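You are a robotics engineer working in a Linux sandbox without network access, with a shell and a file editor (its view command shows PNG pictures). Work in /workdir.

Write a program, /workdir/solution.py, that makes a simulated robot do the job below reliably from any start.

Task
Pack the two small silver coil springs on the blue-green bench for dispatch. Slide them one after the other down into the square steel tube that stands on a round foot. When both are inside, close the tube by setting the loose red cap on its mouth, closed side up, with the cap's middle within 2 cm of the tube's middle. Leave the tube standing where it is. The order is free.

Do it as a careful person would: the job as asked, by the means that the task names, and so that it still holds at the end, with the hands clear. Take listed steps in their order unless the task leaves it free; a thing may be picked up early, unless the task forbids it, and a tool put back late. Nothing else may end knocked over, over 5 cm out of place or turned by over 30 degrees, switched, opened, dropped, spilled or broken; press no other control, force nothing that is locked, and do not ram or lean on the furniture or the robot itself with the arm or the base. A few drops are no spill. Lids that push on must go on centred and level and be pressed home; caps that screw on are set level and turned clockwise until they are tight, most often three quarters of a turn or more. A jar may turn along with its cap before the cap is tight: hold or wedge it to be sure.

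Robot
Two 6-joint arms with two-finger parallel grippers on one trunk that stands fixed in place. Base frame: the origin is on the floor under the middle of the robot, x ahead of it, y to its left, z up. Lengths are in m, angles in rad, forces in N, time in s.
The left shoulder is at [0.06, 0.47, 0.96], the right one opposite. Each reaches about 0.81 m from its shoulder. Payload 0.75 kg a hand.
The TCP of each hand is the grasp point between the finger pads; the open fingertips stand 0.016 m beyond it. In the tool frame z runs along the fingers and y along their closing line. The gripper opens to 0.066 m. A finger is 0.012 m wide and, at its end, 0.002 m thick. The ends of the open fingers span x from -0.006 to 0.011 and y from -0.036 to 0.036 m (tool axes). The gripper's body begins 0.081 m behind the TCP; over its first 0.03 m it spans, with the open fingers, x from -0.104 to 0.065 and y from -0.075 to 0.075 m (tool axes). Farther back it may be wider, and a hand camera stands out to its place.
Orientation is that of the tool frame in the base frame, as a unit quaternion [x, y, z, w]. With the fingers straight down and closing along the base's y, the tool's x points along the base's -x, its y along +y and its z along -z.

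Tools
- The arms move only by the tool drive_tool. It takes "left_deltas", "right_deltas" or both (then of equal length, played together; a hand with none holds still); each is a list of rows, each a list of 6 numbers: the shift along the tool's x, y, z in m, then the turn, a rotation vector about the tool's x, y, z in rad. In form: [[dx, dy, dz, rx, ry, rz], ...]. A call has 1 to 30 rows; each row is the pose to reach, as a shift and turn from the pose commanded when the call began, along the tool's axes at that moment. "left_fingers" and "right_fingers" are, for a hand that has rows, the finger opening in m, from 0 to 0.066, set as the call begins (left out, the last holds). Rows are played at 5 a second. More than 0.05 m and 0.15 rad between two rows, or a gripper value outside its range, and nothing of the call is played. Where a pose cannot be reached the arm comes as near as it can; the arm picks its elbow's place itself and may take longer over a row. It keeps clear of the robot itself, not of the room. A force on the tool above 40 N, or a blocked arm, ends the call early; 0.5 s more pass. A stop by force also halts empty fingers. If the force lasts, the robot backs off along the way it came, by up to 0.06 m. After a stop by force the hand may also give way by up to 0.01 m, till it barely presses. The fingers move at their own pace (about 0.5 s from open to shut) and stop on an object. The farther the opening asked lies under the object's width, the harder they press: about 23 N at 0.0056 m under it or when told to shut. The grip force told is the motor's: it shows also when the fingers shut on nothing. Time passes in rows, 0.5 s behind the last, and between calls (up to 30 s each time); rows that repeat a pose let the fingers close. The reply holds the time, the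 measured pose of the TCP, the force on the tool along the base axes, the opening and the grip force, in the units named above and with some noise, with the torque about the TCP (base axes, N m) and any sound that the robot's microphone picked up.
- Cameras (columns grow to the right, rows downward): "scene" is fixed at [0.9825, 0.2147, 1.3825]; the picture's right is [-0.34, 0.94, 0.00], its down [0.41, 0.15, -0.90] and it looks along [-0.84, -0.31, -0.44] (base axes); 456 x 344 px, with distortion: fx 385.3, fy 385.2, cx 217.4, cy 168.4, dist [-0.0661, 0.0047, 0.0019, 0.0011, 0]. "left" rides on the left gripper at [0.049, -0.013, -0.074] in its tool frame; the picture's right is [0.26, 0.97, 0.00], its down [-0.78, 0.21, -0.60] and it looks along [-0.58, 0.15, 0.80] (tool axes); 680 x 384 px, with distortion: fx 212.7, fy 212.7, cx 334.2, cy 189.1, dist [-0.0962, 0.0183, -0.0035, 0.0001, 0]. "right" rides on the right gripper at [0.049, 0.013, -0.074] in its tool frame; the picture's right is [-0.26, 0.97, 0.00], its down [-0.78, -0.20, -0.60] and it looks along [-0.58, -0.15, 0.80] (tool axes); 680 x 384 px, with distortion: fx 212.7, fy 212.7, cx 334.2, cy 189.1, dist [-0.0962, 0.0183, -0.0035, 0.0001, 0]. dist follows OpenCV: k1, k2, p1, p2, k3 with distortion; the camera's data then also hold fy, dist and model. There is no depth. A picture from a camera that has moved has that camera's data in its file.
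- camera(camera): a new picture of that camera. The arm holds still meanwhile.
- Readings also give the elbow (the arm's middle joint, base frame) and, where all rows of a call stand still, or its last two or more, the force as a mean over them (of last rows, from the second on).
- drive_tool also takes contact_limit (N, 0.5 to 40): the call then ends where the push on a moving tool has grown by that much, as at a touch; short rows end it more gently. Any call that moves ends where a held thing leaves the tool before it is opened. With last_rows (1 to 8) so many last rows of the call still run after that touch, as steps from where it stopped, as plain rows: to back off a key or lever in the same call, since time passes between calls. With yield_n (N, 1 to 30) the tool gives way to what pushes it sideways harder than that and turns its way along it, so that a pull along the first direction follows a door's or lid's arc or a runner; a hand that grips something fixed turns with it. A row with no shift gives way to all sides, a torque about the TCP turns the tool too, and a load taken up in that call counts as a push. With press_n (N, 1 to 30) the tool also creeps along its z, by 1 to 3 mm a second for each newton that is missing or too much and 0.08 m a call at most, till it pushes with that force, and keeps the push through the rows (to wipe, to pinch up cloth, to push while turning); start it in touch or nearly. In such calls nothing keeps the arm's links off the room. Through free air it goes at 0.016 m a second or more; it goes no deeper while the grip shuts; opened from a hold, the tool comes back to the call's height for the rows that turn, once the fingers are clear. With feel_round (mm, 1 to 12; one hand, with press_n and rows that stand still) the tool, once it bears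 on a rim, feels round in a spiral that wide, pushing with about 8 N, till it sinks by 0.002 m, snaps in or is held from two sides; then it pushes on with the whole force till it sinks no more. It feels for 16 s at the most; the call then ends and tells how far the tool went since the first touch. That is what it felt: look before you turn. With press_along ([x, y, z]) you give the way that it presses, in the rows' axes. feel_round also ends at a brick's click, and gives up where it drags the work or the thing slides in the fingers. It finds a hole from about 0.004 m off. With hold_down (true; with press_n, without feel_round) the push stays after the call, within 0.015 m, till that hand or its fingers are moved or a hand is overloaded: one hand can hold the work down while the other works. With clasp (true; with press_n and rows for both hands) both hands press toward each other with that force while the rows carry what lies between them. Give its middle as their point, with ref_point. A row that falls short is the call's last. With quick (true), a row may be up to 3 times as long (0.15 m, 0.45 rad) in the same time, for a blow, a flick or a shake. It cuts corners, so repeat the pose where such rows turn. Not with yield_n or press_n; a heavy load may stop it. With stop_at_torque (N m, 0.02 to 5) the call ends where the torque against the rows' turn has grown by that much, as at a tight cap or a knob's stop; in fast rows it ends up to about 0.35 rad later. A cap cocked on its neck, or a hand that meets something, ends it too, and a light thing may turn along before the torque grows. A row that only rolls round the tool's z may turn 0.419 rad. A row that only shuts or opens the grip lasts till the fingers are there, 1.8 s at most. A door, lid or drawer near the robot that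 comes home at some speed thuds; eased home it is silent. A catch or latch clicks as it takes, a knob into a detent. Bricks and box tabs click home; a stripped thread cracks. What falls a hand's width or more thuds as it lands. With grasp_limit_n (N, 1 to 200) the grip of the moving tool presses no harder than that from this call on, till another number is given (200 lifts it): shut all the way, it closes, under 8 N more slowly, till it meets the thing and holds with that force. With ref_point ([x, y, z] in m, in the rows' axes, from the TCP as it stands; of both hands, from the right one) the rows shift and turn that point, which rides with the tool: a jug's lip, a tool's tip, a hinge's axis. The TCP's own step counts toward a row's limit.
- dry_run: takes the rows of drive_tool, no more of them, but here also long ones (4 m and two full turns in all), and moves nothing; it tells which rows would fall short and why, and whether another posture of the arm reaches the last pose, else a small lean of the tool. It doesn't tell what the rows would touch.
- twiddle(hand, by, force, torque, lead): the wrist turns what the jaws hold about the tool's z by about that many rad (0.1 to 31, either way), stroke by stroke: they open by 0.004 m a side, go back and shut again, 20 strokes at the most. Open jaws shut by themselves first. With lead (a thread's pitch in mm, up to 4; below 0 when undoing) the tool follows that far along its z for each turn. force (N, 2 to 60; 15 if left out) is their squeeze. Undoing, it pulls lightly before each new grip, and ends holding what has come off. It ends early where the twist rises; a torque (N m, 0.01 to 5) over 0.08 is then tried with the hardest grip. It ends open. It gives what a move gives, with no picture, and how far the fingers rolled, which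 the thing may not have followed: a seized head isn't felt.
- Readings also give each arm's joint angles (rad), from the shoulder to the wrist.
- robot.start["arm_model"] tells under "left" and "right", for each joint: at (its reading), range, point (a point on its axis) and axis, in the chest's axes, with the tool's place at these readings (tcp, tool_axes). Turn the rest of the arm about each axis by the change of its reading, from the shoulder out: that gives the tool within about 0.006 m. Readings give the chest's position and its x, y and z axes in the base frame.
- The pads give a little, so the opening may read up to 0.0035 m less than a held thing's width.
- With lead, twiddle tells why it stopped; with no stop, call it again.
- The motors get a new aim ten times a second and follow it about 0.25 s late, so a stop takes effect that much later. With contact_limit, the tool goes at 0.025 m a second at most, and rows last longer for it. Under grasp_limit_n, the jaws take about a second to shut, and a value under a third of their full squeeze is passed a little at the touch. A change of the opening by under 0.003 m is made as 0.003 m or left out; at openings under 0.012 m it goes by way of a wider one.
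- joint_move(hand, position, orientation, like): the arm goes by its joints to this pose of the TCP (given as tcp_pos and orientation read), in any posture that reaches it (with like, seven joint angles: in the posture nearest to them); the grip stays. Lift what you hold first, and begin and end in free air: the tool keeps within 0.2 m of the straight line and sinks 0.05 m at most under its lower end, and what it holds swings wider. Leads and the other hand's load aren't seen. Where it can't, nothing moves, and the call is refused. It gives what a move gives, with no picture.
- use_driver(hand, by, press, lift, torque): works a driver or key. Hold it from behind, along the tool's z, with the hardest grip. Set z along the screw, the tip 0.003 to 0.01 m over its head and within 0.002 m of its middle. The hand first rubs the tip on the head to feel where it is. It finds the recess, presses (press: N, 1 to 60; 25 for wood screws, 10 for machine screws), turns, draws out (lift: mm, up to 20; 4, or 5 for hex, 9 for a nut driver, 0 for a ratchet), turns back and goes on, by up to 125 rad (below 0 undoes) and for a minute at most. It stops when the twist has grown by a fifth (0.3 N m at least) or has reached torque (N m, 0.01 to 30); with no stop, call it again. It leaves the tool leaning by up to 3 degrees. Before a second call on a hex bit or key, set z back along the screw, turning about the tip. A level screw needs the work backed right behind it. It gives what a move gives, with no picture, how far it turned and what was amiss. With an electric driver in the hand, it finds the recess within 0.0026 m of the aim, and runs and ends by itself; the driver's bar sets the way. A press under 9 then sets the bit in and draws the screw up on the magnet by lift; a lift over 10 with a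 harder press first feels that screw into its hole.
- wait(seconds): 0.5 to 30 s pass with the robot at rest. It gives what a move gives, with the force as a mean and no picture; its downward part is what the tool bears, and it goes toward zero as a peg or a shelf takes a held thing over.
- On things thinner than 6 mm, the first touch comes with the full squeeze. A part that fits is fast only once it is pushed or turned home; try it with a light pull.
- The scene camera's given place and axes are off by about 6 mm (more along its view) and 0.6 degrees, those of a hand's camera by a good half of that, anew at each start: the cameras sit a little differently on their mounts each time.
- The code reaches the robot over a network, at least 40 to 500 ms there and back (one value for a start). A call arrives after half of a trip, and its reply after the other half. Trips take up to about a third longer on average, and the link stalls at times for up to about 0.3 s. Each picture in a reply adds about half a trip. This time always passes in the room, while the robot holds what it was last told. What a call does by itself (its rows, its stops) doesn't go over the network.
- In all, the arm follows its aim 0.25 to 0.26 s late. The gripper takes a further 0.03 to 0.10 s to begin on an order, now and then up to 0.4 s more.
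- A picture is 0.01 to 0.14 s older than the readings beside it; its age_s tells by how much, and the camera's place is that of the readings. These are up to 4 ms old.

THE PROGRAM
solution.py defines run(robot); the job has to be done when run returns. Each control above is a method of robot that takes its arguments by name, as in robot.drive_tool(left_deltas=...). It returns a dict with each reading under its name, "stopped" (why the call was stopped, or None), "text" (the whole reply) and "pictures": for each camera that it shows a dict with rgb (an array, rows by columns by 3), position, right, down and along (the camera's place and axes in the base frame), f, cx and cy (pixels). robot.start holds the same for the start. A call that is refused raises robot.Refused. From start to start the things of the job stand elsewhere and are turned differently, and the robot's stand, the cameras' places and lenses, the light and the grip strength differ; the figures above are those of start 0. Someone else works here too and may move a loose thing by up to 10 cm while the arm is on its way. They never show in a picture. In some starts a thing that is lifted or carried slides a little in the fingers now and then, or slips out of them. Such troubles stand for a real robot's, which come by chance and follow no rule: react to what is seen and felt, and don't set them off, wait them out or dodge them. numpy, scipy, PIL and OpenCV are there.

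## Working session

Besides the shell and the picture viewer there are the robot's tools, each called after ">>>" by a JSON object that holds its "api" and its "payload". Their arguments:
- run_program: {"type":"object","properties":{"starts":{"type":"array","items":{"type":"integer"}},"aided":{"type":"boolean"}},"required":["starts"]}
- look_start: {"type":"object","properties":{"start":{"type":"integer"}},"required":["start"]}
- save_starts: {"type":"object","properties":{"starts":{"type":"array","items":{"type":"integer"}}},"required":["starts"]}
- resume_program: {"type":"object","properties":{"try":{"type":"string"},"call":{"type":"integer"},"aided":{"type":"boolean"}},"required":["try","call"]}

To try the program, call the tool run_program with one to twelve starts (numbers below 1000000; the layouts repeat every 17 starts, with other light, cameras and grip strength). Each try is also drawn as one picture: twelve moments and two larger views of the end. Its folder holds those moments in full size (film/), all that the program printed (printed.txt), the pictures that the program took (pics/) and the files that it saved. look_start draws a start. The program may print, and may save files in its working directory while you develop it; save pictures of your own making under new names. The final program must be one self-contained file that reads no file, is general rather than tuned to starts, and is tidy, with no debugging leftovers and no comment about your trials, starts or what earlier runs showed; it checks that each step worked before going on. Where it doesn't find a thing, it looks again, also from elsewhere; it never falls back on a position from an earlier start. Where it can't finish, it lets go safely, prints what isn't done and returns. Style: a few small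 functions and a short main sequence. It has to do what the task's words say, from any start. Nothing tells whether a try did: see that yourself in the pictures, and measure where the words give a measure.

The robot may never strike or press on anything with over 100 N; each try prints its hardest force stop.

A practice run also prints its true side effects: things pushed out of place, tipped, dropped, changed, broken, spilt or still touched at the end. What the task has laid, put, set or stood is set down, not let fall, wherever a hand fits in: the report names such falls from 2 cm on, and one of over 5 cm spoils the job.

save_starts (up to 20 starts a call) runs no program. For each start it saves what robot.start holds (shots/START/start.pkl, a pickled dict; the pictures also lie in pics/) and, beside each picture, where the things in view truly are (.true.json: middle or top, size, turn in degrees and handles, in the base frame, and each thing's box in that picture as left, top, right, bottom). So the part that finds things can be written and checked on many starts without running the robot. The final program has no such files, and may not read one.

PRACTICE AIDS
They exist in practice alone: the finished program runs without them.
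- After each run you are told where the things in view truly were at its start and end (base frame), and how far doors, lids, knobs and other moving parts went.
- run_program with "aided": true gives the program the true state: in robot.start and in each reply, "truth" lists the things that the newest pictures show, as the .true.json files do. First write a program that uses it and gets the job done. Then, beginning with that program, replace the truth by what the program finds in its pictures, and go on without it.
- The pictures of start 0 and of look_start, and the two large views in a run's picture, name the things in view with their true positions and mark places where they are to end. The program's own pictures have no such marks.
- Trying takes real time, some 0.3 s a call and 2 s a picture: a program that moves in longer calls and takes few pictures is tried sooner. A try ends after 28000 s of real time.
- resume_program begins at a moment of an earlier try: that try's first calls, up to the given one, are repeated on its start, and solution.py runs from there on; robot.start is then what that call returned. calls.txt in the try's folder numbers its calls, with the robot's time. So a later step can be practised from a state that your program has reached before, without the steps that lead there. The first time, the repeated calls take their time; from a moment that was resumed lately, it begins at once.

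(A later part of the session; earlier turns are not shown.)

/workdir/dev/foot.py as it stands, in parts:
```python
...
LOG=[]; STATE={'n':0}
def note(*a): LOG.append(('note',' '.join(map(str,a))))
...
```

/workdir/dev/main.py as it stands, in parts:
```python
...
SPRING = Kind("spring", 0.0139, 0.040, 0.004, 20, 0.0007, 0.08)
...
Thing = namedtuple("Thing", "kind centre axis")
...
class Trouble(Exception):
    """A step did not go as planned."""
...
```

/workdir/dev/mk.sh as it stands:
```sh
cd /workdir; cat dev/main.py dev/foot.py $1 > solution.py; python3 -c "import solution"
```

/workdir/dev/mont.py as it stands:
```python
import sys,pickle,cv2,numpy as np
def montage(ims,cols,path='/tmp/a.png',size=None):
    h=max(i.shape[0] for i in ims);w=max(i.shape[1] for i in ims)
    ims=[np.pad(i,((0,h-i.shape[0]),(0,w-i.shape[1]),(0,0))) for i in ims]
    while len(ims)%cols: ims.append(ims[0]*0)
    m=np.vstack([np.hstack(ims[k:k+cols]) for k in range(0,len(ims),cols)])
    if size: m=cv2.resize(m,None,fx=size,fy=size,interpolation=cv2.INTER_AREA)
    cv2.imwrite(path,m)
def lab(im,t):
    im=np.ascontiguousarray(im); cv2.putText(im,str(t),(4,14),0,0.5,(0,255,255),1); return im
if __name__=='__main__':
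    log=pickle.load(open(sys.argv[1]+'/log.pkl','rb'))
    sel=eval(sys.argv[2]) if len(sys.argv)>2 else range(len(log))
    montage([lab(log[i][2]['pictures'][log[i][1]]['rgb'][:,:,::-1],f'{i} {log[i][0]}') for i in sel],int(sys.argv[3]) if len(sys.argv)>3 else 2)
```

>>> {"api": "run_program", "payload": {"starts": [500,501,502,503,504,505,506,507,508,509,510,511]}}

```text
start 500: the program ran to its end; ended at 214 s after 140 calls; force stops 0; side effects: none; picture: runs/019_start500/film.png
truly, at the start (base frame, m): medium coil spring middle [0.504, 0.144, 0.87], turned -109.0 degrees; rod pot middle [0.436, -0.024, 0.91], turned -13.0 degrees; medium coil spring middle [0.609, 0.012, 0.87], turned -114.0 degrees; lid middle [0.53, 0.09, 0.861], turned 0.0 degrees; empty small spool middle [0.555, 0.28, 0.9], turned -134.0 degrees
truly, at the end (base frame, m): rod pot middle [0.436, -0.024, 0.91], turned -13.0 degrees; lid middle [0.439, -0.029, 0.981], turned -18.0 degrees; small wire spool middle [0.52, 0.555, 1.027], turned 102.0 degrees; hand winder supply pin middle [0.52, 0.555, 0.963], turned to 0.0 degrees (shut 0.0, open 360.0); empty small spool middle [0.555, 0.28, 0.9], turned -134.0 degrees
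truly, parts that move: hand winder supply pin turns from 0 (shut) to 360 (open) degrees: 0 at the start, 0 to 0 on the way, 0 at the end; hand winder crank handle turns from 0 (shut) to 360 (open) degrees: 0 at the start, 0 to 0 on the way, 0 at the end; hand winder reset button slides from 0 (shut) to 4 (open) mm: -0 at the start, -0 to -0 on the way, -0 at the end; setter bench shims drawer slides from 0 (shut) to 392 (open) mm: 0 at the start, 0 to 0 on the way, 0 at the end

start 501: the program ran to its end; ended at 232 s after 138 calls; force stops 0; side effects: none; picture: runs/019_start501/film.png
truly, at the start (base frame, m): medium coil spring middle [0.477, 0.121, 0.87], turned -140.0 degrees; rod pot middle [0.374, -0.02, 0.91], turned -13.0 degrees; medium coil spring middle [0.637, -0.042, 0.87], turned 12.0 degrees; lid middle [0.48, 0.04, 0.861], turned 0.0 degrees; empty small spool middle [0.505, 0.23, 0.9], turned -134.0 degrees; small wire spool middle [0.47, 0.505, 1.027], turned 102.0 degrees; empty small spool middle [0.62, 0.23, 0.9], turned -167.0 degrees; hand winder supply pin middle [0.47, 0.505, 0.963], turned to 0.0 degrees (shut 0.0, open 360.0); hand winder reset button middle [0.6, 0.405, 0.91], slid to -0.0 (shut 0.0, open 0.004)
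truly, at the end (base frame, m): rod pot middle [0.374, -0.02, 0.91], turned -13.0 degrees; lid middle [0.374, -0.021, 0.981], turned -19.0 degrees; small wire spool middle [0.47, 0.505, 1.027], turned 102.0 degrees; hand winder supply pin middle [0.47, 0.505, 0.963], turned to 0.0 degrees (shut 0.0, open 360.0); empty small spool middle [0.505, 0.23, 0.9], turned -134.0 degrees; hand winder reset button middle [0.6, 0.405, 0.91], slid to -0.0 (shut 0.0, open 0.004)
truly, parts that move: hand winder supply pin turns from 0 (shut) to 360 (open) degrees: 0 at the start, 0 to 0 on the way, 0 at the end; hand winder reset button slides from 0 (shut) to 4 (open) mm: -0 at the start, -0 to -0 on the way, -0 at the end; hand winder crank handle turns from 0 (shut) to 360 (open) degrees: 0 at the start, 0 to 0 on the way, 0 at the end; hand winder take-up pin turns from 0 (shut) to 360 (open) degrees: 0 at the start, 0 to 0 on the way, 0 at the end; setter bench shims drawer slides from 0 (shut) to 392 (open) mm: 0 at the start, 0 to 0 on the way, 0 at the end

start 502: the program ran to its end; ended at 285 s after 149 calls; force stops 0; side effects: none; picture: runs/019_start502/film.png
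truly, at the start (base frame, m): medium coil spring middle [0.399, 0.039, 0.87], turned 151.0 degrees; rod pot middle [0.37, -0.063, 0.91], turned -179.0 degrees; medium coil spring middle [0.598, -0.069, 0.87], turned 99.0 degrees; lid middle [0.48, 0.04, 0.861], turned 0.0 degrees; empty small spool middle [0.505, 0.23, 0.9], turned -134.0 degrees
truly, at the end (base frame, m): rod pot middle [0.37, -0.062, 0.91], turned -179.0 degrees; lid middle [0.369, -0.062, 0.981], turned -8.0 degrees; small wire spool middle [0.47, 0.505, 1.027], turned 102.0 degrees; hand winder supply pin middle [0.47, 0.505, 0.963], turned to 0.0 degrees (shut 0.0, open 360.0); empty small spool middle [0.505, 0.23, 0.9], turned -134.0 degrees; hand winder reset button middle [0.6, 0.405, 0.91], slid to -0.0 (shut 0.0, open 0.004)
truly, parts that move: hand winder supply pin turns from 0 (shut) to 360 (open) degrees: 0 at the start, 0 to 0 on the way, 0 at the end; hand winder reset button slides from 0 (shut) to 4 (open) mm: -0 at the start, -0 to -0 on the way, -0 at the end; hand winder crank handle turns from 0 (shut) to 360 (open) degrees: 0 at the start, 0 to 0 on the way, 0 at the end; hand winder take-up pin turns from 0 (shut) to 360 (open) degrees: 0 at the start, 0 to 0 on the way, 0 at the end; setter bench shims drawer slides from 0 (shut) to 392 (open) mm: 0 at the start, 0 to 0 on the way, 0 at the end
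Trying again: the spring has turned in the fingers

start 503: the program ran to its end; ended at 210 s after 134 calls; force stops 0; side effects: none; picture: runs/019_start503/film.png
truly, at the start (base frame, m): medium coil spring middle [0.293, 0.02, 0.87], turned 176.0 degrees; rod pot middle [0.355, -0.076, 0.91], turned -60.0 degrees; medium coil spring middle [0.465, -0.042, 0.87], turned -73.0 degrees; lid middle [0.43, 0.04, 0.861], turned 0.0 degrees; empty small spool middle [0.455, 0.23, 0.9], turned -134.0 degrees; empty small spool middle [0.57, 0.23, 0.9], turned -167.0 degrees
truly, at the end (base frame, m): rod pot middle [0.355, -0.076, 0.91], turned -60.0 degrees; lid middle [0.356, -0.077, 0.981], turned -4.0 degrees; empty small spool middle [0.455, 0.23, 0.9], turned -134.0 degrees; empty small spool middle [0.57, 0.23, 0.9], turned -167.0 degrees
truly, parts that move: hand winder supply pin turns from 0 (shut) to 360 (open) degrees: 0 at the start, 0 to 0 on the way, 0 at the end; hand winder reset button slides from 0 (shut) to 4 (open) mm: -0 at the start, -0 to -0 on the way, -0 at the end; hand winder take-up pin turns from 0 (shut) to 360 (open) degrees: 0 at the start, 0 to 0 on the way, 0 at the end; hand winder crank handle turns from 0 (shut) to 360 (open) degrees: 0 at the start, 0 to 0 on the way, 0 at the end; setter bench shims drawer slides from 0 (shut) to 392 (open) mm: 0 at the start, 0 to 0 on the way, 0 at the end

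start 504: the program ran to its end; ended at 243 s after 139 calls; force stops 0; side effects: none; picture: runs/019_start504/film.png
truly, at the start (base frame, m): medium coil spring middle [0.347, 0.176, 0.87], turned -92.0 degrees; rod pot middle [0.313, 0.003, 0.91], turned -80.0 degrees; medium coil spring middle [0.499, -0.006, 0.87], turned -35.0 degrees; lid middle [0.43, 0.04, 0.861], turned 0.0 degrees; empty small spool middle [0.455, 0.23, 0.9], turned -134.0 degrees; small wire spool middle [0.42, 0.505, 1.027], turned 102.0 degrees; empty small spool middle [0.57, 0.23, 0.9], turned -167.0 degrees; hand winder supply pin middle [0.42, 0.505, 0.963], turned to 0.0 degrees (shut 0.0, open 360.0); hand winder reset button middle [0.55, 0.405, 0.91], slid to -0.0 (shut 0.0, open 0.004)
truly, at the end (base frame, m): rod pot middle [0.313, 0.003, 0.91], turned -80.0 degrees; lid middle [0.313, 0.001, 0.981], turned -21.0 degrees; small wire spool middle [0.42, 0.505, 1.027], turned 102.0 degrees; hand winder supply pin middle [0.42, 0.505, 0.963], turned to 0.0 degrees (shut 0.0, open 360.0); empty small spool middle [0.455, 0.23, 0.9], turned -134.0 degrees; hand winder reset button middle [0.55, 0.405, 0.91], slid to -0.0 (shut 0.0, open 0.004); empty small spool middle [0.57, 0.23, 0.9], turned -167.0 degrees; hand winder take-up pin middle [0.62, 0.505, 0.964], turned to 0.0 degrees (shut 0.0, open 360.0)
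truly, parts that move: hand winder supply pin turns from 0 (shut) to 360 (open) degrees: 0 at the start, 0 to 0 on the way, 0 at the end; hand winder reset button slides from 0 (shut) to 4 (open) mm: -0 at the start, -0 to -0 on the way, -0 at the end; hand winder take-up pin turns from 0 (shut) to 360 (open) degrees: 0 at the start, 0 to 0 on the way, 0 at the end; hand winder crank handle turns from 0 (shut) to 360 (open) degrees: 0 at the start, 0 to 0 on the way, 0 at the end; setter bench shims drawer slides from 0 (shut) to 392 (open) mm: 0 at the start, 0 to 0 on the way, 0 at the end

start 505: the program ran to its end; ended at 249 s after 143 calls; force stops 0; side effects: none; picture: runs/019_start505/film.png
truly, at the start (base frame, m): medium coil spring middle [0.375, 0.128, 0.87], turned -129.0 degrees; rod pot middle [0.42, -0.062, 0.91], turned 35.0 degrees; medium coil spring middle [0.576, -0.063, 0.87], turned -89.0 degrees; lid middle [0.48, 0.04, 0.861], turned 0.0 degrees; empty small spool middle [0.505, 0.23, 0.9], turned -134.0 degrees
truly, at the end (base frame, m): rod pot middle [0.42, -0.063, 0.91], turned 35.0 degrees; lid middle [0.422, -0.062, 0.981], turned -13.0 degrees; small wire spool middle [0.47, 0.505, 1.027], turned 102.0 degrees; hand winder supply pin middle [0.47, 0.505, 0.963], turned to 0.0 degrees (shut 0.0, open 360.0); empty small spool middle [0.505, 0.23, 0.9], turned -134.0 degrees; hand winder reset button middle [0.6, 0.405, 0.91], slid to -0.0 (shut 0.0, open 0.004)
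truly, parts that move: hand winder supply pin turns from 0 (shut) to 360 (open) degrees: 0 at the start, 0 to 0 on the way, 0 at the end; hand winder reset button slides from 0 (shut) to 4 (open) mm: -0 at the start, -0 to -0 on the way, -0 at the end; hand winder crank handle turns from 0 (shut) to 360 (open) degrees: 0 at the start, 0 to 0 on the way, 0 at the end; hand winder take-up pin turns from 0 (shut) to 360 (open) degrees: 0 at the start, 0 to 0 on the way, 0 at the end; setter bench shims drawer slides from 0 (shut) to 392 (open) mm: 0 at the start, 0 to 0 on the way, 0 at the end

start 506: the program ran to its end; ended at 231 s after 135 calls; force stops 0; side effects: none; picture: runs/019_start506/film.png
truly, at the start (base frame, m): medium coil spring middle [0.294, 0.061, 0.87], turned 131.0 degrees; rod pot middle [0.358, -0.119, 0.91], turned -104.0 degrees; medium coil spring middle [0.504, -0.006, 0.87], turned 114.0 degrees; lid middle [0.43, -0.01, 0.861], turned 0.0 degrees; empty small spool middle [0.455, 0.18, 0.9], turned -134.0 degrees; empty small spool middle [0.57, 0.18, 0.9], turned -167.0 degrees; small wire spool middle [0.42, 0.455, 1.027], turned 102.0 degrees; hand winder supply pin middle [0.42, 0.455, 0.963], turned to 0.0 degrees (shut 0.0, open 360.0); hand winder reset button middle [0.55, 0.355, 0.91], slid to -0.0 (shut 0.0, open 0.004)
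truly, at the end (base frame, m): rod pot middle [0.358, -0.12, 0.91], turned -104.0 degrees; lid middle [0.358, -0.12, 0.981], turned -9.0 degrees; small wire spool middle [0.42, 0.455, 1.027], turned 102.0 degrees; hand winder supply pin middle [0.42, 0.455, 0.963], turned to 0.0 degrees (shut 0.0, open 360.0); empty small spool middle [0.455, 0.18, 0.9], turned -134.0 degrees; hand winder reset button middle [0.55, 0.355, 0.91], slid to -0.0 (shut 0.0, open 0.004); hand winder take-up pin middle [0.62, 0.455, 0.964], turned to 0.0 degrees (shut 0.0, open 360.0); empty small spool middle [0.57, 0.18, 0.9], turned -167.0 degrees
truly, parts that move: hand winder supply pin turns from 0 (shut) to 360 (open) degrees: 0 at the start, 0 to 0 on the way, 0 at the end; hand winder reset button slides from 0 (shut) to 4 (open) mm: -0 at the start, -0 to -0 on the way, -0 at the end; hand winder take-up pin turns from 0 (shut) to 360 (open) degrees: 0 at the start, 0 to 0 on the way, 0 at the end; hand winder crank handle turns from 0 (shut) to 360 (open) degrees: 0 at the start, 0 to 0 on the way, 0 at the end; setter bench shims drawer slides from 0 (shut) to 392 (open) mm: 0 at the start, 0 to 0 on the way, 0 at the end

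start 507: the program ran to its end; ended at 276 s after 138 calls; force stops 0; side effects: none; picture: runs/019_start507/film.png
truly, at the start (base frame, m): medium coil spring middle [0.345, 0.164, 0.87], turned 79.0 degrees; rod pot middle [0.314, -0.009, 0.91], turned 27.0 degrees; medium coil spring middle [0.592, -0.06, 0.87], turned 178.0 degrees; lid middle [0.43, 0.04, 0.861], turned 0.0 degrees; empty small spool middle [0.455, 0.23, 0.9], turned -134.0 degrees; small wire spool middle [0.42, 0.505, 1.027], turned 102.0 degrees; empty small spool middle [0.57, 0.23, 0.9], turned -167.0 degrees; hand winder supply pin middle [0.42, 0.505, 0.963], turned to 0.0 degrees (shut 0.0, open 360.0); hand winder reset button middle [0.55, 0.405, 0.91], slid to -0.0 (shut 0.0, open 0.004)
truly, at the end (base frame, m): rod pot middle [0.314, -0.009, 0.91], turned 27.0 degrees; lid middle [0.314, -0.009, 0.981], turned -20.0 degrees; small wire spool middle [0.42, 0.505, 1.027], turned 102.0 degrees; hand winder supply pin middle [0.42, 0.505, 0.963], turned to 0.0 degrees (shut 0.0, open 360.0); empty small spool middle [0.455, 0.23, 0.9], turned -134.0 degrees; hand winder reset button middle [0.55, 0.405, 0.91], slid to -0.0 (shut 0.0, open 0.004); empty small spool middle [0.57, 0.23, 0.9], turned -167.0 degrees; hand winder take-up pin middle [0.62, 0.505, 0.964], turned to 0.0 degrees (shut 0.0, open 360.0)
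truly, parts that move: hand winder supply pin turns from 0 (shut) to 360 (open) degrees: 0 at the start, 0 to 0 on the way, 0 at the end; hand winder reset button slides from 0 (shut) to 4 (open) mm: -0 at the start, -0 to -0 on the way, -0 at the end; hand winder take-up pin turns from 0 (shut) to 360 (open) degrees: 0 at the start, 0 to 0 on the way, 0 at the end; hand winder crank handle turns from 0 (shut) to 360 (open) degrees: 0 at the start, 0 to 0 on the way, 0 at the end; setter bench shims drawer slides from 0 (shut) to 392 (open) mm: 0 at the start, 0 to 0 on the way, 0 at the end

start 508: the program ran to its end; ended at 209 s after 134 calls; force stops 0; side effects: none; picture: runs/019_start508/film.png
truly, at the start (base frame, m): medium coil spring middle [0.435, 0.126, 0.87], turned 54.0 degrees; rod pot middle [0.371, -0.066, 0.91], turned -122.0 degrees; medium coil spring middle [0.572, -0.072, 0.87], turned -28.0 degrees; lid middle [0.48, 0.04, 0.861], turned 0.0 degrees; empty small spool middle [0.505, 0.23, 0.9], turned -134.0 degrees
truly, at the end (base frame, m): rod pot middle [0.371, -0.066, 0.91], turned -122.0 degrees; lid middle [0.371, -0.066, 0.981], turned -11.0 degrees; small wire spool middle [0.47, 0.505, 1.027], turned 102.0 degrees; hand winder supply pin middle [0.47, 0.505, 0.963], turned to 0.0 degrees (shut 0.0, open 360.0); empty small spool middle [0.505, 0.23, 0.9], turned -134.0 degrees; hand winder reset button middle [0.6, 0.405, 0.91], slid to -0.0 (shut 0.0, open 0.004)
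truly, parts that move: hand winder supply pin turns from 0 (shut) to 360 (open) degrees: 0 at the start, 0 to 0 on the way, 0 at the end; hand winder reset button slides from 0 (shut) to 4 (open) mm: -0 at the start, -0 to -0 on the way, -0 at the end; hand winder take-up pin turns from 0 (shut) to 360 (open) degrees: 0 at the start, 0 to 0 on the way, 0 at the end; hand winder crank handle turns from 0 (shut) to 360 (open) degrees: 0 at the start, 0 to 0 on the way, 0 at the end; setter bench shims drawer slides from 0 (shut) to 392 (open) mm: 0 at the start, 0 to 0 on the way, 0 at the end

start 509: the program ran to its end; ended at 221 s after 141 calls; force stops 0; side effects: none; picture: runs/019_start509/film.png
truly, at the start (base frame, m): medium coil spring middle [0.34, 0.136, 0.87], turned 79.0 degrees; rod pot middle [0.344, -0.117, 0.91], turned -112.0 degrees; medium coil spring middle [0.557, -0.102, 0.87], turned -159.0 degrees; lid middle [0.43, -0.01, 0.861], turned 0.0 degrees; small wire spool middle [0.42, 0.455, 1.027], turned 102.0 degrees; hand winder supply pin middle [0.42, 0.455, 0.963], turned to 0.0 degrees (shut 0.0, open 360.0); hand winder reset button middle [0.55, 0.355, 0.91], slid to -0.0 (shut 0.0, open 0.004); hand winder take-up pin middle [0.62, 0.455, 0.964], turned to 0.0 degrees (shut 0.0, open 360.0); empty small spool middle [0.455, 0.18, 0.9], turned -134.0 degrees
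truly, at the end (base frame, m): rod pot middle [0.344, -0.118, 0.91], turned -112.0 degrees; lid middle [0.345, -0.118, 0.981], turned -13.0 degrees; small wire spool middle [0.42, 0.455, 1.027], turned 102.0 degrees; hand winder supply pin middle [0.42, 0.455, 0.963], turned to 0.0 degrees (shut 0.0, open 360.0); empty small spool middle [0.455, 0.18, 0.9], turned -134.0 degrees; hand winder reset button middle [0.55, 0.355, 0.91], slid to -0.0 (shut 0.0, open 0.004); hand winder take-up pin middle [0.62, 0.455, 0.964], turned to 0.0 degrees (shut 0.0, open 360.0); empty small spool middle [0.57, 0.18, 0.9], turned -167.0 degrees
truly, parts that move: hand winder supply pin turns from 0 (shut) to 360 (open) degrees: 0 at the start, 0 to 0 on the way, 0 at the end; hand winder reset button slides from 0 (shut) to 4 (open) mm: -0 at the start, -0 to -0 on the way, -0 at the end; hand winder take-up pin turns from 0 (shut) to 360 (open) degrees: 0 at the start, 0 to 0 on the way, 0 at the end; hand winder crank handle turns from 0 (shut) to 360 (open) degrees: 0 at the start, 0 to 0 on the way, 0 at the end; setter bench shims drawer slides from 0 (shut) to 392 (open) mm: 0 at the start, 0 to 0 on the way, 0 at the end

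start 510: the program ran to its end; ended at 204 s after 137 calls; force stops 0; side effects: none; picture: runs/019_start510/film.png
truly, at the start (base frame, m): medium coil spring middle [0.465, 0.117, 0.87], turned -85.0 degrees; rod pot middle [0.365, -0.013, 0.91], turned -165.0 degrees; medium coil spring middle [0.545, -0.079, 0.87], turned 84.0 degrees; lid middle [0.48, 0.04, 0.861], turned 0.0 degrees; empty small spool middle [0.505, 0.23, 0.9], turned -134.0 degrees
truly, at the end (base frame, m): rod pot middle [0.365, -0.012, 0.91], turned -165.0 degrees; lid middle [0.365, -0.012, 0.981], turned -24.0 degrees; small wire spool middle [0.47, 0.505, 1.027], turned 102.0 degrees; hand winder supply pin middle [0.47, 0.505, 0.963], turned to 0.0 degrees (shut 0.0, open 360.0); empty small spool middle [0.505, 0.23, 0.9], turned -134.0 degrees; hand winder reset button middle [0.6, 0.405, 0.91], slid to -0.0 (shut 0.0, open 0.004)
truly, parts that move: hand winder supply pin turns from 0 (shut) to 360 (open) degrees: 0 at the start, 0 to 0 on the way, 0 at the end; hand winder reset button slides from 0 (shut) to 4 (open) mm: -0 at the start, -0 to -0 on the way, -0 at the end; hand winder crank handle turns from 0 (shut) to 360 (open) degrees: 0 at the start, 0 to 0 on the way, 0 at the end; hand winder take-up pin turns from 0 (shut) to 360 (open) degrees: 0 at the start, 0 to 0 on the way, 0 at the end; setter bench shims drawer slides from 0 (shut) to 392 (open) mm: 0 at the start, 0 to 0 on the way, 0 at the end

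start 511: the program ran to its end; ended at 209 s after 138 calls; force stops 0; side effects: none; picture: runs/019_start511/film.png
truly, at the start (base frame, m): medium coil spring middle [0.502, 0.092, 0.87], turned -168.0 degrees; rod pot middle [0.429, 0.0, 0.91], turned 79.0 degrees; medium coil spring middle [0.543, -0.038, 0.87], turned -153.0 degrees; lid middle [0.53, 0.04, 0.861], turned 0.0 degrees; empty small spool middle [0.555, 0.23, 0.9], turned -134.0 degrees
truly, at the end (base frame, m): rod pot middle [0.429, 0.001, 0.91], turned 79.0 degrees; lid middle [0.428, 0.001, 0.981], turned -2.0 degrees; small wire spool middle [0.52, 0.505, 1.027], turned 102.0 degrees; hand winder supply pin middle [0.52, 0.505, 0.963], turned to 0.0 degrees (shut 0.0, open 360.0); empty small spool middle [0.555, 0.23, 0.9], turned -134.0 degrees
truly, parts that move: hand winder supply pin turns from 0 (shut) to 360 (open) degrees: 0 at the start, 0 to 0 on the way, 0 at the end; hand winder reset button slides from 0 (shut) to 4 (open) mm: -0 at the start, -0 to -0 on the way, -0 at the end; hand winder crank handle turns from 0 (shut) to 360 (open) degrees: 0 at the start, 0 to 0 on the way, 0 at the end
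```

```bash
cd /workdir/dev; cat > chk.py <<'E'
# per try: mouth after the second spring, and the last hand picture
from mont import *
import glob
ims=[]
for d in sorted(glob.glob('/workdir/runs/'+sys.argv[1])):
    P=sorted(p for p in glob.glob(d+'/pics/*.png') if '/000_' not in p)
    for k in (-10,-1):
        im=cv2.getRectSubPix(cv2.imread(P[k]),(100,100),(334,175))
        if k==-10: im=(255*(im/255)**0.65).astype(np.uint8)
        ims.append(lab(cv2.resize(im,None,fx=1.6,fy=1.6,interpolation=cv2.INTER_CUBIC),d.split('start')[-1]))
montage(ims,8)
E
python3 chk.py '019_*'
```

```text
(no output)
```

View /tmp/a.png

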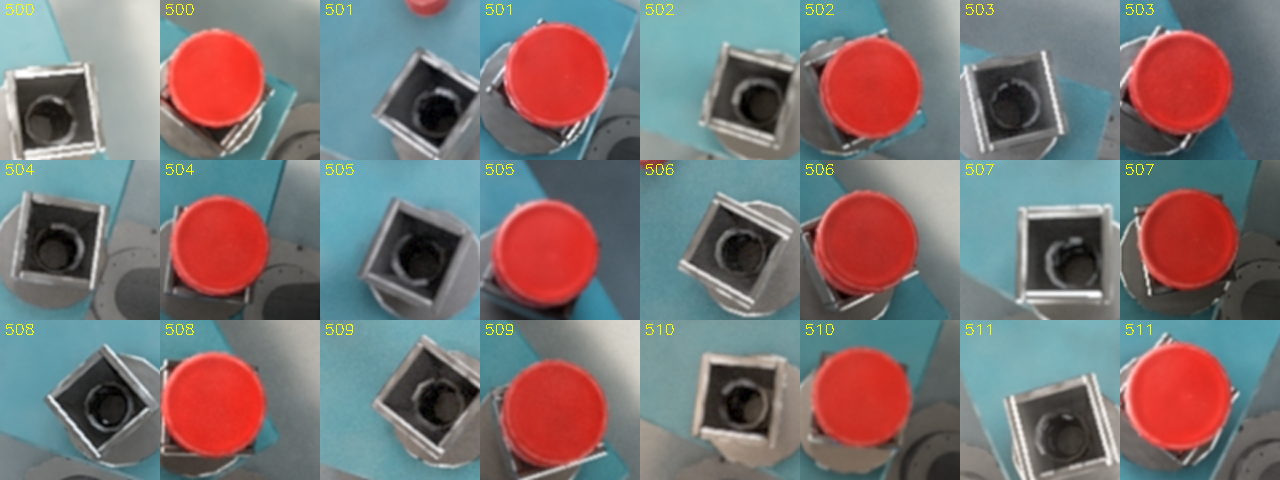

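View /workdir/runs/019_start500/film.png

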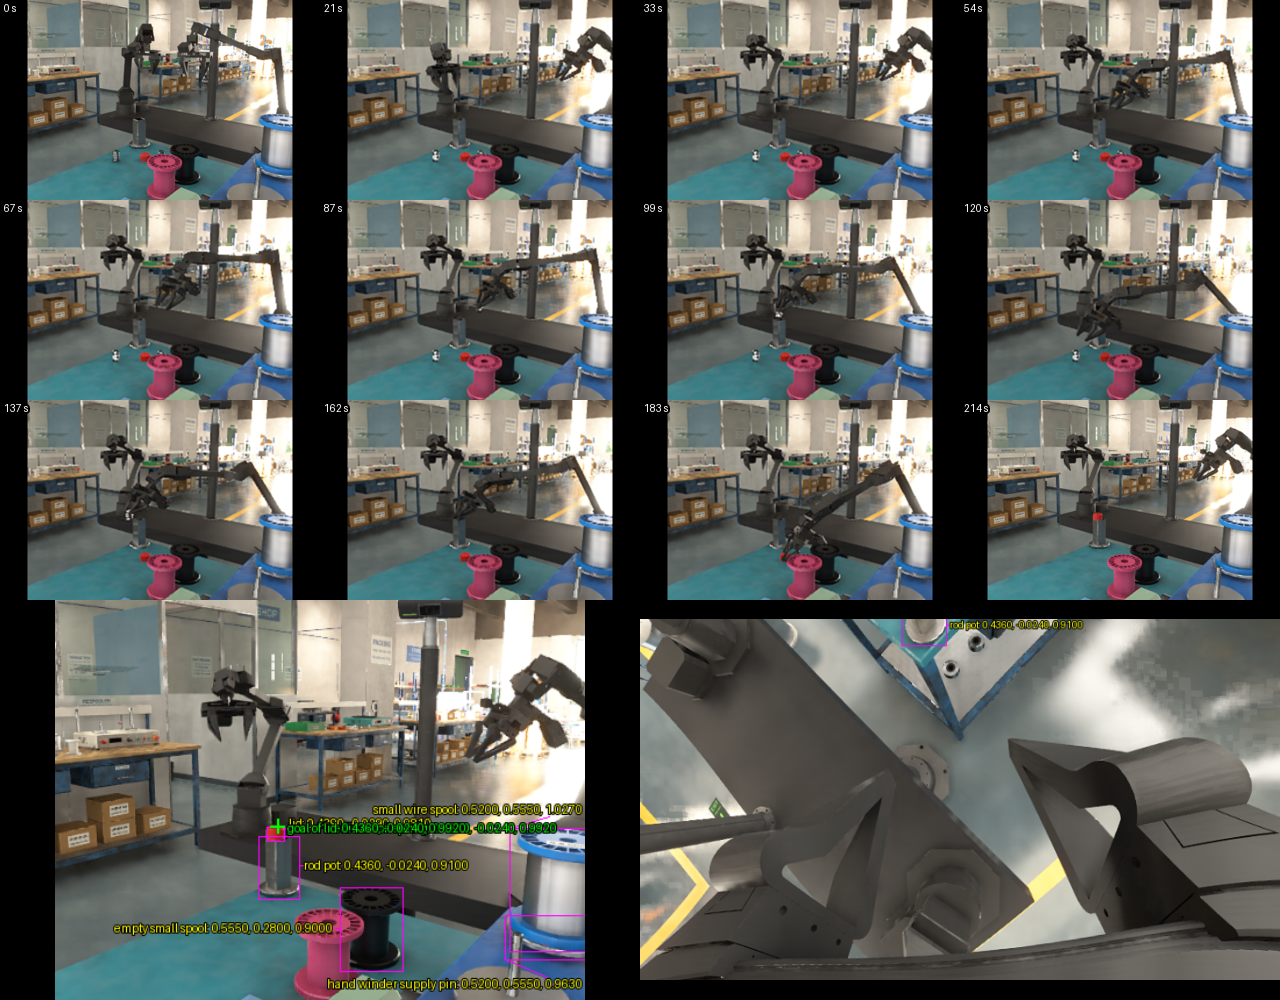

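```bash
cd /workdir/dev; cp main.py main_v5.py; cat > hook3.py <<'E'


# ---- provoked troubles (dev only): things are believed elsewhere, or the first spring is laid down
def layout():
    return [t for t in LOG[0][1]['truth'] if 'pot' in t['name']][0]['centre'][:2]
_ft2=find_things
def find_things(views,s):
    _ft2(views,s); STATE['sv']=STATE.get('sv',0)+1
    mode=MODES.get(tuple(layout()))
    if STATE['sv']==1 and isinstance(mode,tuple):
        s.springs[-1]=s.springs[-1]._replace(centre=s.springs[-1].centre+[*mode[0],0])
        s.springs[0]=s.springs[0]._replace(centre=s.springs[0].centre+[*mode[1],0])
    if STATE['sv']<=2 and isinstance(mode,tuple):
        s.caps[0]=s.caps[0]._replace(centre=s.caps[0].centre+[*mode[2],0])
_mh=measure_held
def measure_held(arm,scene):
    v=_mh(arm,scene); k=arm.held.kind.name; STATE[k]=STATE.get(k,0)+1
    if k=='spring' and STATE[k]==1 and MODES.get(tuple(layout()))=='lay':
        t=Rot.from_rotvec([0,0.9,0]); arm.held=Thing(SPRING,t.apply(arm.held.centre),t.apply(arm.held.axis)); note('HOOK lay',STATE['n'])
        raise Trouble('lay')
    return v
MODES={(0.358,-0.119):'lay',(0.371,-0.066):'lay',(0.313,0.003):'lay',
       (0.365,-0.013):((-0.02,0.015),(0.04,0.03),(0.02,-0.015)),
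       (0.393,-0.02):((0.02,-0.07),(0,0),(0.06,-0.02)),
       (0.364,-0.104):((0.01,0.012),(-0.03,-0.07),(0.035,0.02)),
       (0.355,-0.076):((0.03,0.025),(0,0),(0.04,-0.07))}
E
sh mk.sh dev/hook3.py
```

```text
(no output)
```

>>> {"api": "run_program", "payload": {"starts": [500,200,202,504,510,308,411,503], "aided": true}}

```text
start 500: the program ran to its end; ended at 231 s after 150 calls; force stops 0; side effects: none; picture: runs/020_start500/film.png
truly, at the start (base frame, m): medium coil spring middle [0.504, 0.144, 0.87], turned -109.0 degrees; rod pot middle [0.436, -0.024, 0.91], turned -13.0 degrees; medium coil spring middle [0.609, 0.012, 0.87], turned -114.0 degrees; lid middle [0.53, 0.09, 0.861], turned 0.0 degrees; empty small spool middle [0.555, 0.28, 0.9], turned -134.0 degrees
truly, at the end (base frame, m): rod pot middle [0.436, -0.024, 0.91], turned -13.0 degrees; lid middle [0.435, -0.024, 0.981], turned -16.0 degrees; small wire spool middle [0.52, 0.555, 1.027], turned 102.0 degrees; hand winder supply pin middle [0.52, 0.555, 0.963], turned to 0.0 degrees (shut 0.0, open 360.0); empty small spool middle [0.555, 0.28, 0.9], turned -134.0 degrees
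truly, parts that move: hand winder supply pin turns from 0 (shut) to 360 (open) degrees: 0 at the start, 0 to 0 on the way, 0 at the end; hand winder crank handle turns from 0 (shut) to 360 (open) degrees: 0 at the start, 0 to 0 on the way, 0 at the end; hand winder reset button slides from 0 (shut) to 4 (open) mm: -0 at the start, -0 to -0 on the way, -0 at the end; setter bench shims drawer slides from 0 (shut) to 392 (open) mm: 0 at the start, 0 to 0 on the way, 0 at the end
100 Trying again: the spring has slid in the fingers

start 200: the program ran to its end; ended at 439 s after 258 calls; force stops 0; side effects: none; picture: runs/020_start200/film.png
truly, at the start (base frame, m): medium coil spring middle [0.294, 0.061, 0.87], turned 131.0 degrees; rod pot middle [0.358, -0.119, 0.91], turned -104.0 degrees; medium coil spring middle [0.504, -0.006, 0.87], turned 114.0 degrees; lid middle [0.43, -0.01, 0.861], turned 0.0 degrees; empty small spool middle [0.455, 0.18, 0.9], turned -134.0 degrees; empty small spool middle [0.57, 0.18, 0.9], turned -167.0 degrees; small wire spool middle [0.42, 0.455, 1.027], turned 102.0 degrees; hand winder supply pin middle [0.42, 0.455, 0.963], turned to 0.0 degrees (shut 0.0, open 360.0); hand winder reset button middle [0.55, 0.355, 0.91], slid to -0.0 (shut 0.0, open 0.004)
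truly, at the end (base frame, m): medium coil spring middle [0.356, -0.121, 0.884], turned 61.0 degrees; rod pot middle [0.358, -0.12, 0.91], turned -104.0 degrees; medium coil spring middle [0.358, -0.12, 0.924], turned 113.0 degrees; lid middle [0.358, -0.119, 0.981], turned 45.0 degrees; small wire spool middle [0.42, 0.455, 1.027], turned 102.0 degrees; hand winder supply pin middle [0.42, 0.455, 0.963], turned to 0.0 degrees (shut 0.0, open 360.0); empty small spool middle [0.455, 0.18, 0.9], turned -134.0 degrees; hand winder reset button middle [0.55, 0.355, 0.91], slid to -0.0 (shut 0.0, open 0.004); hand winder take-up pin middle [0.62, 0.455, 0.964], turned to 0.0 degrees (shut 0.0, open 360.0); empty small spool middle [0.57, 0.18, 0.9], turned -167.0 degrees
truly, parts that move: hand winder supply pin turns from 0 (shut) to 360 (open) degrees: 0 at the start, 0 to 0 on the way, 0 at the end; hand winder reset button slides from 0 (shut) to 4 (open) mm: -0 at the start, -0 to -0 on the way, -0 at the end; hand winder take-up pin turns from 0 (shut) to 360 (open) degrees: 0 at the start, 0 to 0 on the way, 0 at the end; hand winder crank handle turns from 0 (shut) to 360 (open) degrees: 0 at the start, 0 to 0 on the way, 0 at the end; setter bench shims drawer slides from 0 (shut) to 392 (open) mm: 0 at the start, 0 to 0 on the way, 0 at the end
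51 Trying again: lay
51 Looking again: there is no room to reach the tube in this grip
115 Looking again: there is no room to reach the tube in this grip

start 202: the program ran to its end; ended at 281 s after 133 calls; force stops 0; side effects: rawspring is still touched; picture: runs/020_start202/film.png
truly, at the start (base frame, m): medium coil spring middle [0.435, 0.126, 0.87], turned 54.0 degrees; rod pot middle [0.371, -0.066, 0.91], turned -122.0 degrees; medium coil spring middle [0.572, -0.072, 0.87], turned -28.0 degrees; lid middle [0.48, 0.04, 0.861], turned 0.0 degrees; empty small spool middle [0.505, 0.23, 0.9], turned -134.0 degrees
truly, at the end (base frame, m): medium coil spring middle [0.422, 0.095, 1.117], turned -38.0 degrees; rod pot middle [0.371, -0.066, 0.91], turned -122.0 degrees; medium coil spring middle [0.572, -0.072, 0.87], turned -28.0 degrees; lid middle [0.48, 0.04, 0.861], turned 0.0 degrees; empty small spool middle [0.505, 0.23, 0.9], turned -134.0 degrees; empty small spool middle [0.62, 0.23, 0.9], turned -167.0 degrees; hand winder reset button middle [0.6, 0.405, 0.91], slid to -0.0 (shut 0.0, open 0.004); small wire spool middle [0.47, 0.505, 1.027], turned 102.0 degrees; hand winder supply pin middle [0.47, 0.505, 0.963], turned to 0.0 degrees (shut 0.0, open 360.0)
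truly, parts that move: hand winder supply pin turns from 0 (shut) to 360 (open) degrees: 0 at the start, 0 to 0 on the way, 0 at the end; hand winder reset button slides from 0 (shut) to 4 (open) mm: -0 at the start, -0 to -0 on the way, -0 at the end; hand winder crank handle turns from 0 (shut) to 360 (open) degrees: 0 at the start, 0 to 0 on the way, 0 at the end; hand winder take-up pin turns from 0 (shut) to 360 (open) degrees: 0 at the start, 0 to 0 on the way, 0 at the end; setter bench shims drawer slides from 0 (shut) to 392 (open) mm: 0 at the start, 0 to 0 on the way, 0 at the end
52 Trying again: lay
52 Looking again: there is no room to reach the tube in this grip
115 Looking again: there is no room to reach the tube in this grip
119 Looking again: the left arm stopped in row 22 (left hand): the arm was blocked; the c
121 Looking again: the left arm stopped in row 22 (left hand): the arm was blocked; the c
123 Looking again: the left arm stopped in row 22 (left hand): the arm was blocked; the c
125 Looking again: the left arm stopped in row 23 (left hand): the arm was blocked; the c
127 Looking again: the left arm stopped in row 24 (left hand): the arm was blocked; the c
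129 Looking again: the left arm stopped in row 24 (left hand): the arm was blocked; the c
133 Not done: the cap is not on the tube, and 0 of 2 springs were seen to go in.

start 504: the program ran to its end; ended at 495 s after 265 calls; force stops 0; side effects: none; picture: runs/020_start504/film.png
truly, at the start (base frame, m): medium coil spring middle [0.347, 0.176, 0.87], turned -92.0 degrees; rod pot middle [0.313, 0.003, 0.91], turned -80.0 degrees; medium coil spring middle [0.499, -0.006, 0.87], turned -35.0 degrees; lid middle [0.43, 0.04, 0.861], turned 0.0 degrees; empty small spool middle [0.455, 0.23, 0.9], turned -134.0 degrees; small wire spool middle [0.42, 0.505, 1.027], turned 102.0 degrees; empty small spool middle [0.57, 0.23, 0.9], turned -167.0 degrees; hand winder supply pin middle [0.42, 0.505, 0.963], turned to 0.0 degrees (shut 0.0, open 360.0); hand winder reset button middle [0.55, 0.405, 0.91], slid to -0.0 (shut 0.0, open 0.004)
truly, at the end (base frame, m): rod pot middle [0.313, 0.003, 0.91], turned -80.0 degrees; lid middle [0.315, 0.002, 0.981], turned -20.0 degrees; small wire spool middle [0.42, 0.505, 1.027], turned 102.0 degrees; hand winder supply pin middle [0.42, 0.505, 0.963], turned to 0.0 degrees (shut 0.0, open 360.0); empty small spool middle [0.455, 0.23, 0.9], turned -134.0 degrees; hand winder reset button middle [0.55, 0.405, 0.91], slid to -0.0 (shut 0.0, open 0.004); empty small spool middle [0.57, 0.23, 0.9], turned -167.0 degrees; hand winder take-up pin middle [0.62, 0.505, 0.964], turned to 0.0 degrees (shut 0.0, open 360.0)
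truly, parts that move: hand winder supply pin turns from 0 (shut) to 360 (open) degrees: 0 at the start, 0 to 0 on the way, 0 at the end; hand winder reset button slides from 0 (shut) to 4 (open) mm: -0 at the start, -0 to -0 on the way, -0 at the end; hand winder take-up pin turns from 0 (shut) to 360 (open) degrees: 0 at the start, 0 to 0 on the way, 0 at the end; hand winder crank handle turns from 0 (shut) to 360 (open) degrees: 0 at the start, 0 to 0 on the way, 0 at the end; setter bench shims drawer slides from 0 (shut) to 392 (open) mm: 0 at the start, 0 to 0 on the way, 0 at the end
51 Trying again: lay
51 Looking again: there is no room to reach the tube in this grip
114 Looking again: there is no room to reach the tube in this grip

start 510: the program ran to its end; ended at 292 s after 184 calls; force stops 0; side effects: none; picture: runs/020_start510/film.png
truly, at the start (base frame, m): medium coil spring middle [0.465, 0.117, 0.87], turned -85.0 degrees; rod pot middle [0.365, -0.013, 0.91], turned -165.0 degrees; medium coil spring middle [0.545, -0.079, 0.87], turned 84.0 degrees; lid middle [0.48, 0.04, 0.861], turned 0.0 degrees; empty small spool middle [0.505, 0.23, 0.9], turned -134.0 degrees
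truly, at the end (base frame, m): rod pot middle [0.365, -0.013, 0.91], turned -165.0 degrees; lid middle [0.366, -0.013, 0.981], turned -22.0 degrees; small wire spool middle [0.47, 0.505, 1.027], turned 102.0 degrees; hand winder supply pin middle [0.47, 0.505, 0.963], turned to 0.0 degrees (shut 0.0, open 360.0); empty small spool middle [0.505, 0.23, 0.9], turned -134.0 degrees; hand winder reset button middle [0.6, 0.405, 0.91], slid to -0.0 (shut 0.0, open 0.004)
truly, parts that move: hand winder supply pin turns from 0 (shut) to 360 (open) degrees: 0 at the start, 0 to 0 on the way, 0 at the end; hand winder reset button slides from 0 (shut) to 4 (open) mm: -0 at the start, -0 to -0 on the way, -0 at the end; hand winder crank handle turns from 0 (shut) to 360 (open) degrees: 0 at the start, 0 to 0 on the way, 0 at the end; hand winder take-up pin turns from 0 (shut) to 360 (open) degrees: 0 at the start, 0 to 0 on the way, 0 at the end; setter bench shims drawer slides from 0 (shut) to 392 (open) mm: 0 at the start, 0 to 0 on the way, 0 at the end
79 Looking again: the spring has been moved

start 308: the program ran to its end; ended at 388 s after 215 calls; force stops 0; side effects: none; picture: runs/020_start308/film.png
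truly, at the start (base frame, m): medium coil spring middle [0.33, 0.166, 0.87], turned 71.0 degrees; rod pot middle [0.393, -0.02, 0.91], turned -41.0 degrees; medium coil spring middle [0.607, 0.014, 0.87], turned 153.0 degrees; lid middle [0.43, 0.09, 0.861], turned 0.0 degrees; empty small spool middle [0.455, 0.28, 0.9], turned -134.0 degrees; empty small spool middle [0.57, 0.28, 0.9], turned -167.0 degrees
truly, at the end (base frame, m): rod pot middle [0.393, -0.019, 0.91], turned -41.0 degrees; lid middle [0.393, -0.019, 0.981], turned -18.0 degrees; empty small spool middle [0.455, 0.28, 0.9], turned -134.0 degrees; empty small spool middle [0.57, 0.28, 0.9], turned -167.0 degrees
truly, parts that move: hand winder supply pin turns from 0 (shut) to 360 (open) degrees: 0 at the start, 0 to 0 on the way, 0 at the end; hand winder crank handle turns from 0 (shut) to 360 (open) degrees: 0 at the start, 0 to 0 on the way, 0 at the end; hand winder reset button slides from 0 (shut) to 4 (open) mm: -0 at the start, -0 to -0 on the way, -0 at the end; setter bench shims drawer slides from 0 (shut) to 392 (open) mm: 0 at the start, 0 to 0 on the way, 0 at the end
40 Looking again: the spring is not where it was expected
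149 Looking again: the cap has been moved

start 411: the program ran to its end; ended at 389 s after 222 calls; force stops 0; side effects: none; picture: runs/020_start411/film.png
truly, at the start (base frame, m): medium coil spring middle [0.332, 0.101, 0.87], turned 29.0 degrees; rod pot middle [0.364, -0.104, 0.91], turned 158.0 degrees; medium coil spring middle [0.587, -0.037, 0.87], turned 121.0 degrees; lid middle [0.43, -0.01, 0.861], turned 0.0 degrees; empty small spool middle [0.455, 0.18, 0.9], turned -134.0 degrees; empty small spool middle [0.57, 0.18, 0.9], turned -167.0 degrees; small wire spool middle [0.42, 0.455, 1.027], turned 102.0 degrees; hand winder supply pin middle [0.42, 0.455, 0.963], turned to 0.0 degrees (shut 0.0, open 360.0)
truly, at the end (base frame, m): rod pot middle [0.364, -0.104, 0.91], turned 158.0 degrees; lid middle [0.364, -0.103, 0.981], turned -8.0 degrees; small wire spool middle [0.42, 0.455, 1.027], turned 102.0 degrees; hand winder supply pin middle [0.42, 0.455, 0.963], turned to 0.0 degrees (shut 0.0, open 360.0); empty small spool middle [0.455, 0.18, 0.9], turned -134.0 degrees; hand winder reset button middle [0.55, 0.355, 0.91], slid to -0.0 (shut 0.0, open 0.004); hand winder take-up pin middle [0.62, 0.455, 0.964], turned to 0.0 degrees (shut 0.0, open 360.0); empty small spool middle [0.57, 0.18, 0.9], turned -167.0 degrees
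truly, parts that move: hand winder supply pin turns from 0 (shut) to 360 (open) degrees: 0 at the start, 0 to 0 on the way, 0 at the end; hand winder reset button slides from 0 (shut) to 4 (open) mm: -0 at the start, -0 to -0 on the way, -0 at the end; hand winder take-up pin turns from 0 (shut) to 360 (open) degrees: 0 at the start, 0 to 0 on the way, 0 at the end; hand winder crank handle turns from 0 (shut) to 360 (open) degrees: 0 at the start, 0 to 0 on the way, 0 at the end; setter bench shims drawer slides from 0 (shut) to 392 (open) mm: 0 at the start, 0 to 0 on the way, 0 at the end
77 Looking again: the spring is not where it was expected
154 Looking again: the cap has been moved

start 503: the program ran to its end; ended at 344 s after 216 calls; force stops 0; side effects: none; picture: runs/020_start503/film.png
truly, at the start (base frame, m): medium coil spring middle [0.293, 0.02, 0.87], turned 176.0 degrees; rod pot middle [0.355, -0.076, 0.91], turned -60.0 degrees; medium coil spring middle [0.465, -0.042, 0.87], turned -73.0 degrees; lid middle [0.43, 0.04, 0.861], turned 0.0 degrees; empty small spool middle [0.455, 0.23, 0.9], turned -134.0 degrees; empty small spool middle [0.57, 0.23, 0.9], turned -167.0 degrees
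truly, at the end (base frame, m): rod pot middle [0.355, -0.076, 0.91], turned -60.0 degrees; lid middle [0.357, -0.075, 0.981], turned -16.0 degrees; empty small spool middle [0.455, 0.23, 0.9], turned -134.0 degrees; empty small spool middle [0.57, 0.23, 0.9], turned -167.0 degrees
truly, parts that move: hand winder supply pin turns from 0 (shut) to 360 (open) degrees: 0 at the start, 0 to 0 on the way, 0 at the end; hand winder reset button slides from 0 (shut) to 4 (open) mm: -0 at the start, -0 to -0 on the way, -0 at the end; hand winder take-up pin turns from 0 (shut) to 360 (open) degrees: 0 at the start, 0 to 0 on the way, 0 at the end; hand winder crank handle turns from 0 (shut) to 360 (open) degrees: 0 at the start, 0 to 0 on the way, 0 at the end; setter bench shims drawer slides from 0 (shut) to 392 (open) mm: 0 at the start, 0 to 0 on the way, 0 at the end
40 Looking again: the spring has been moved
148 Looking again: the cap is not where it was expected
```

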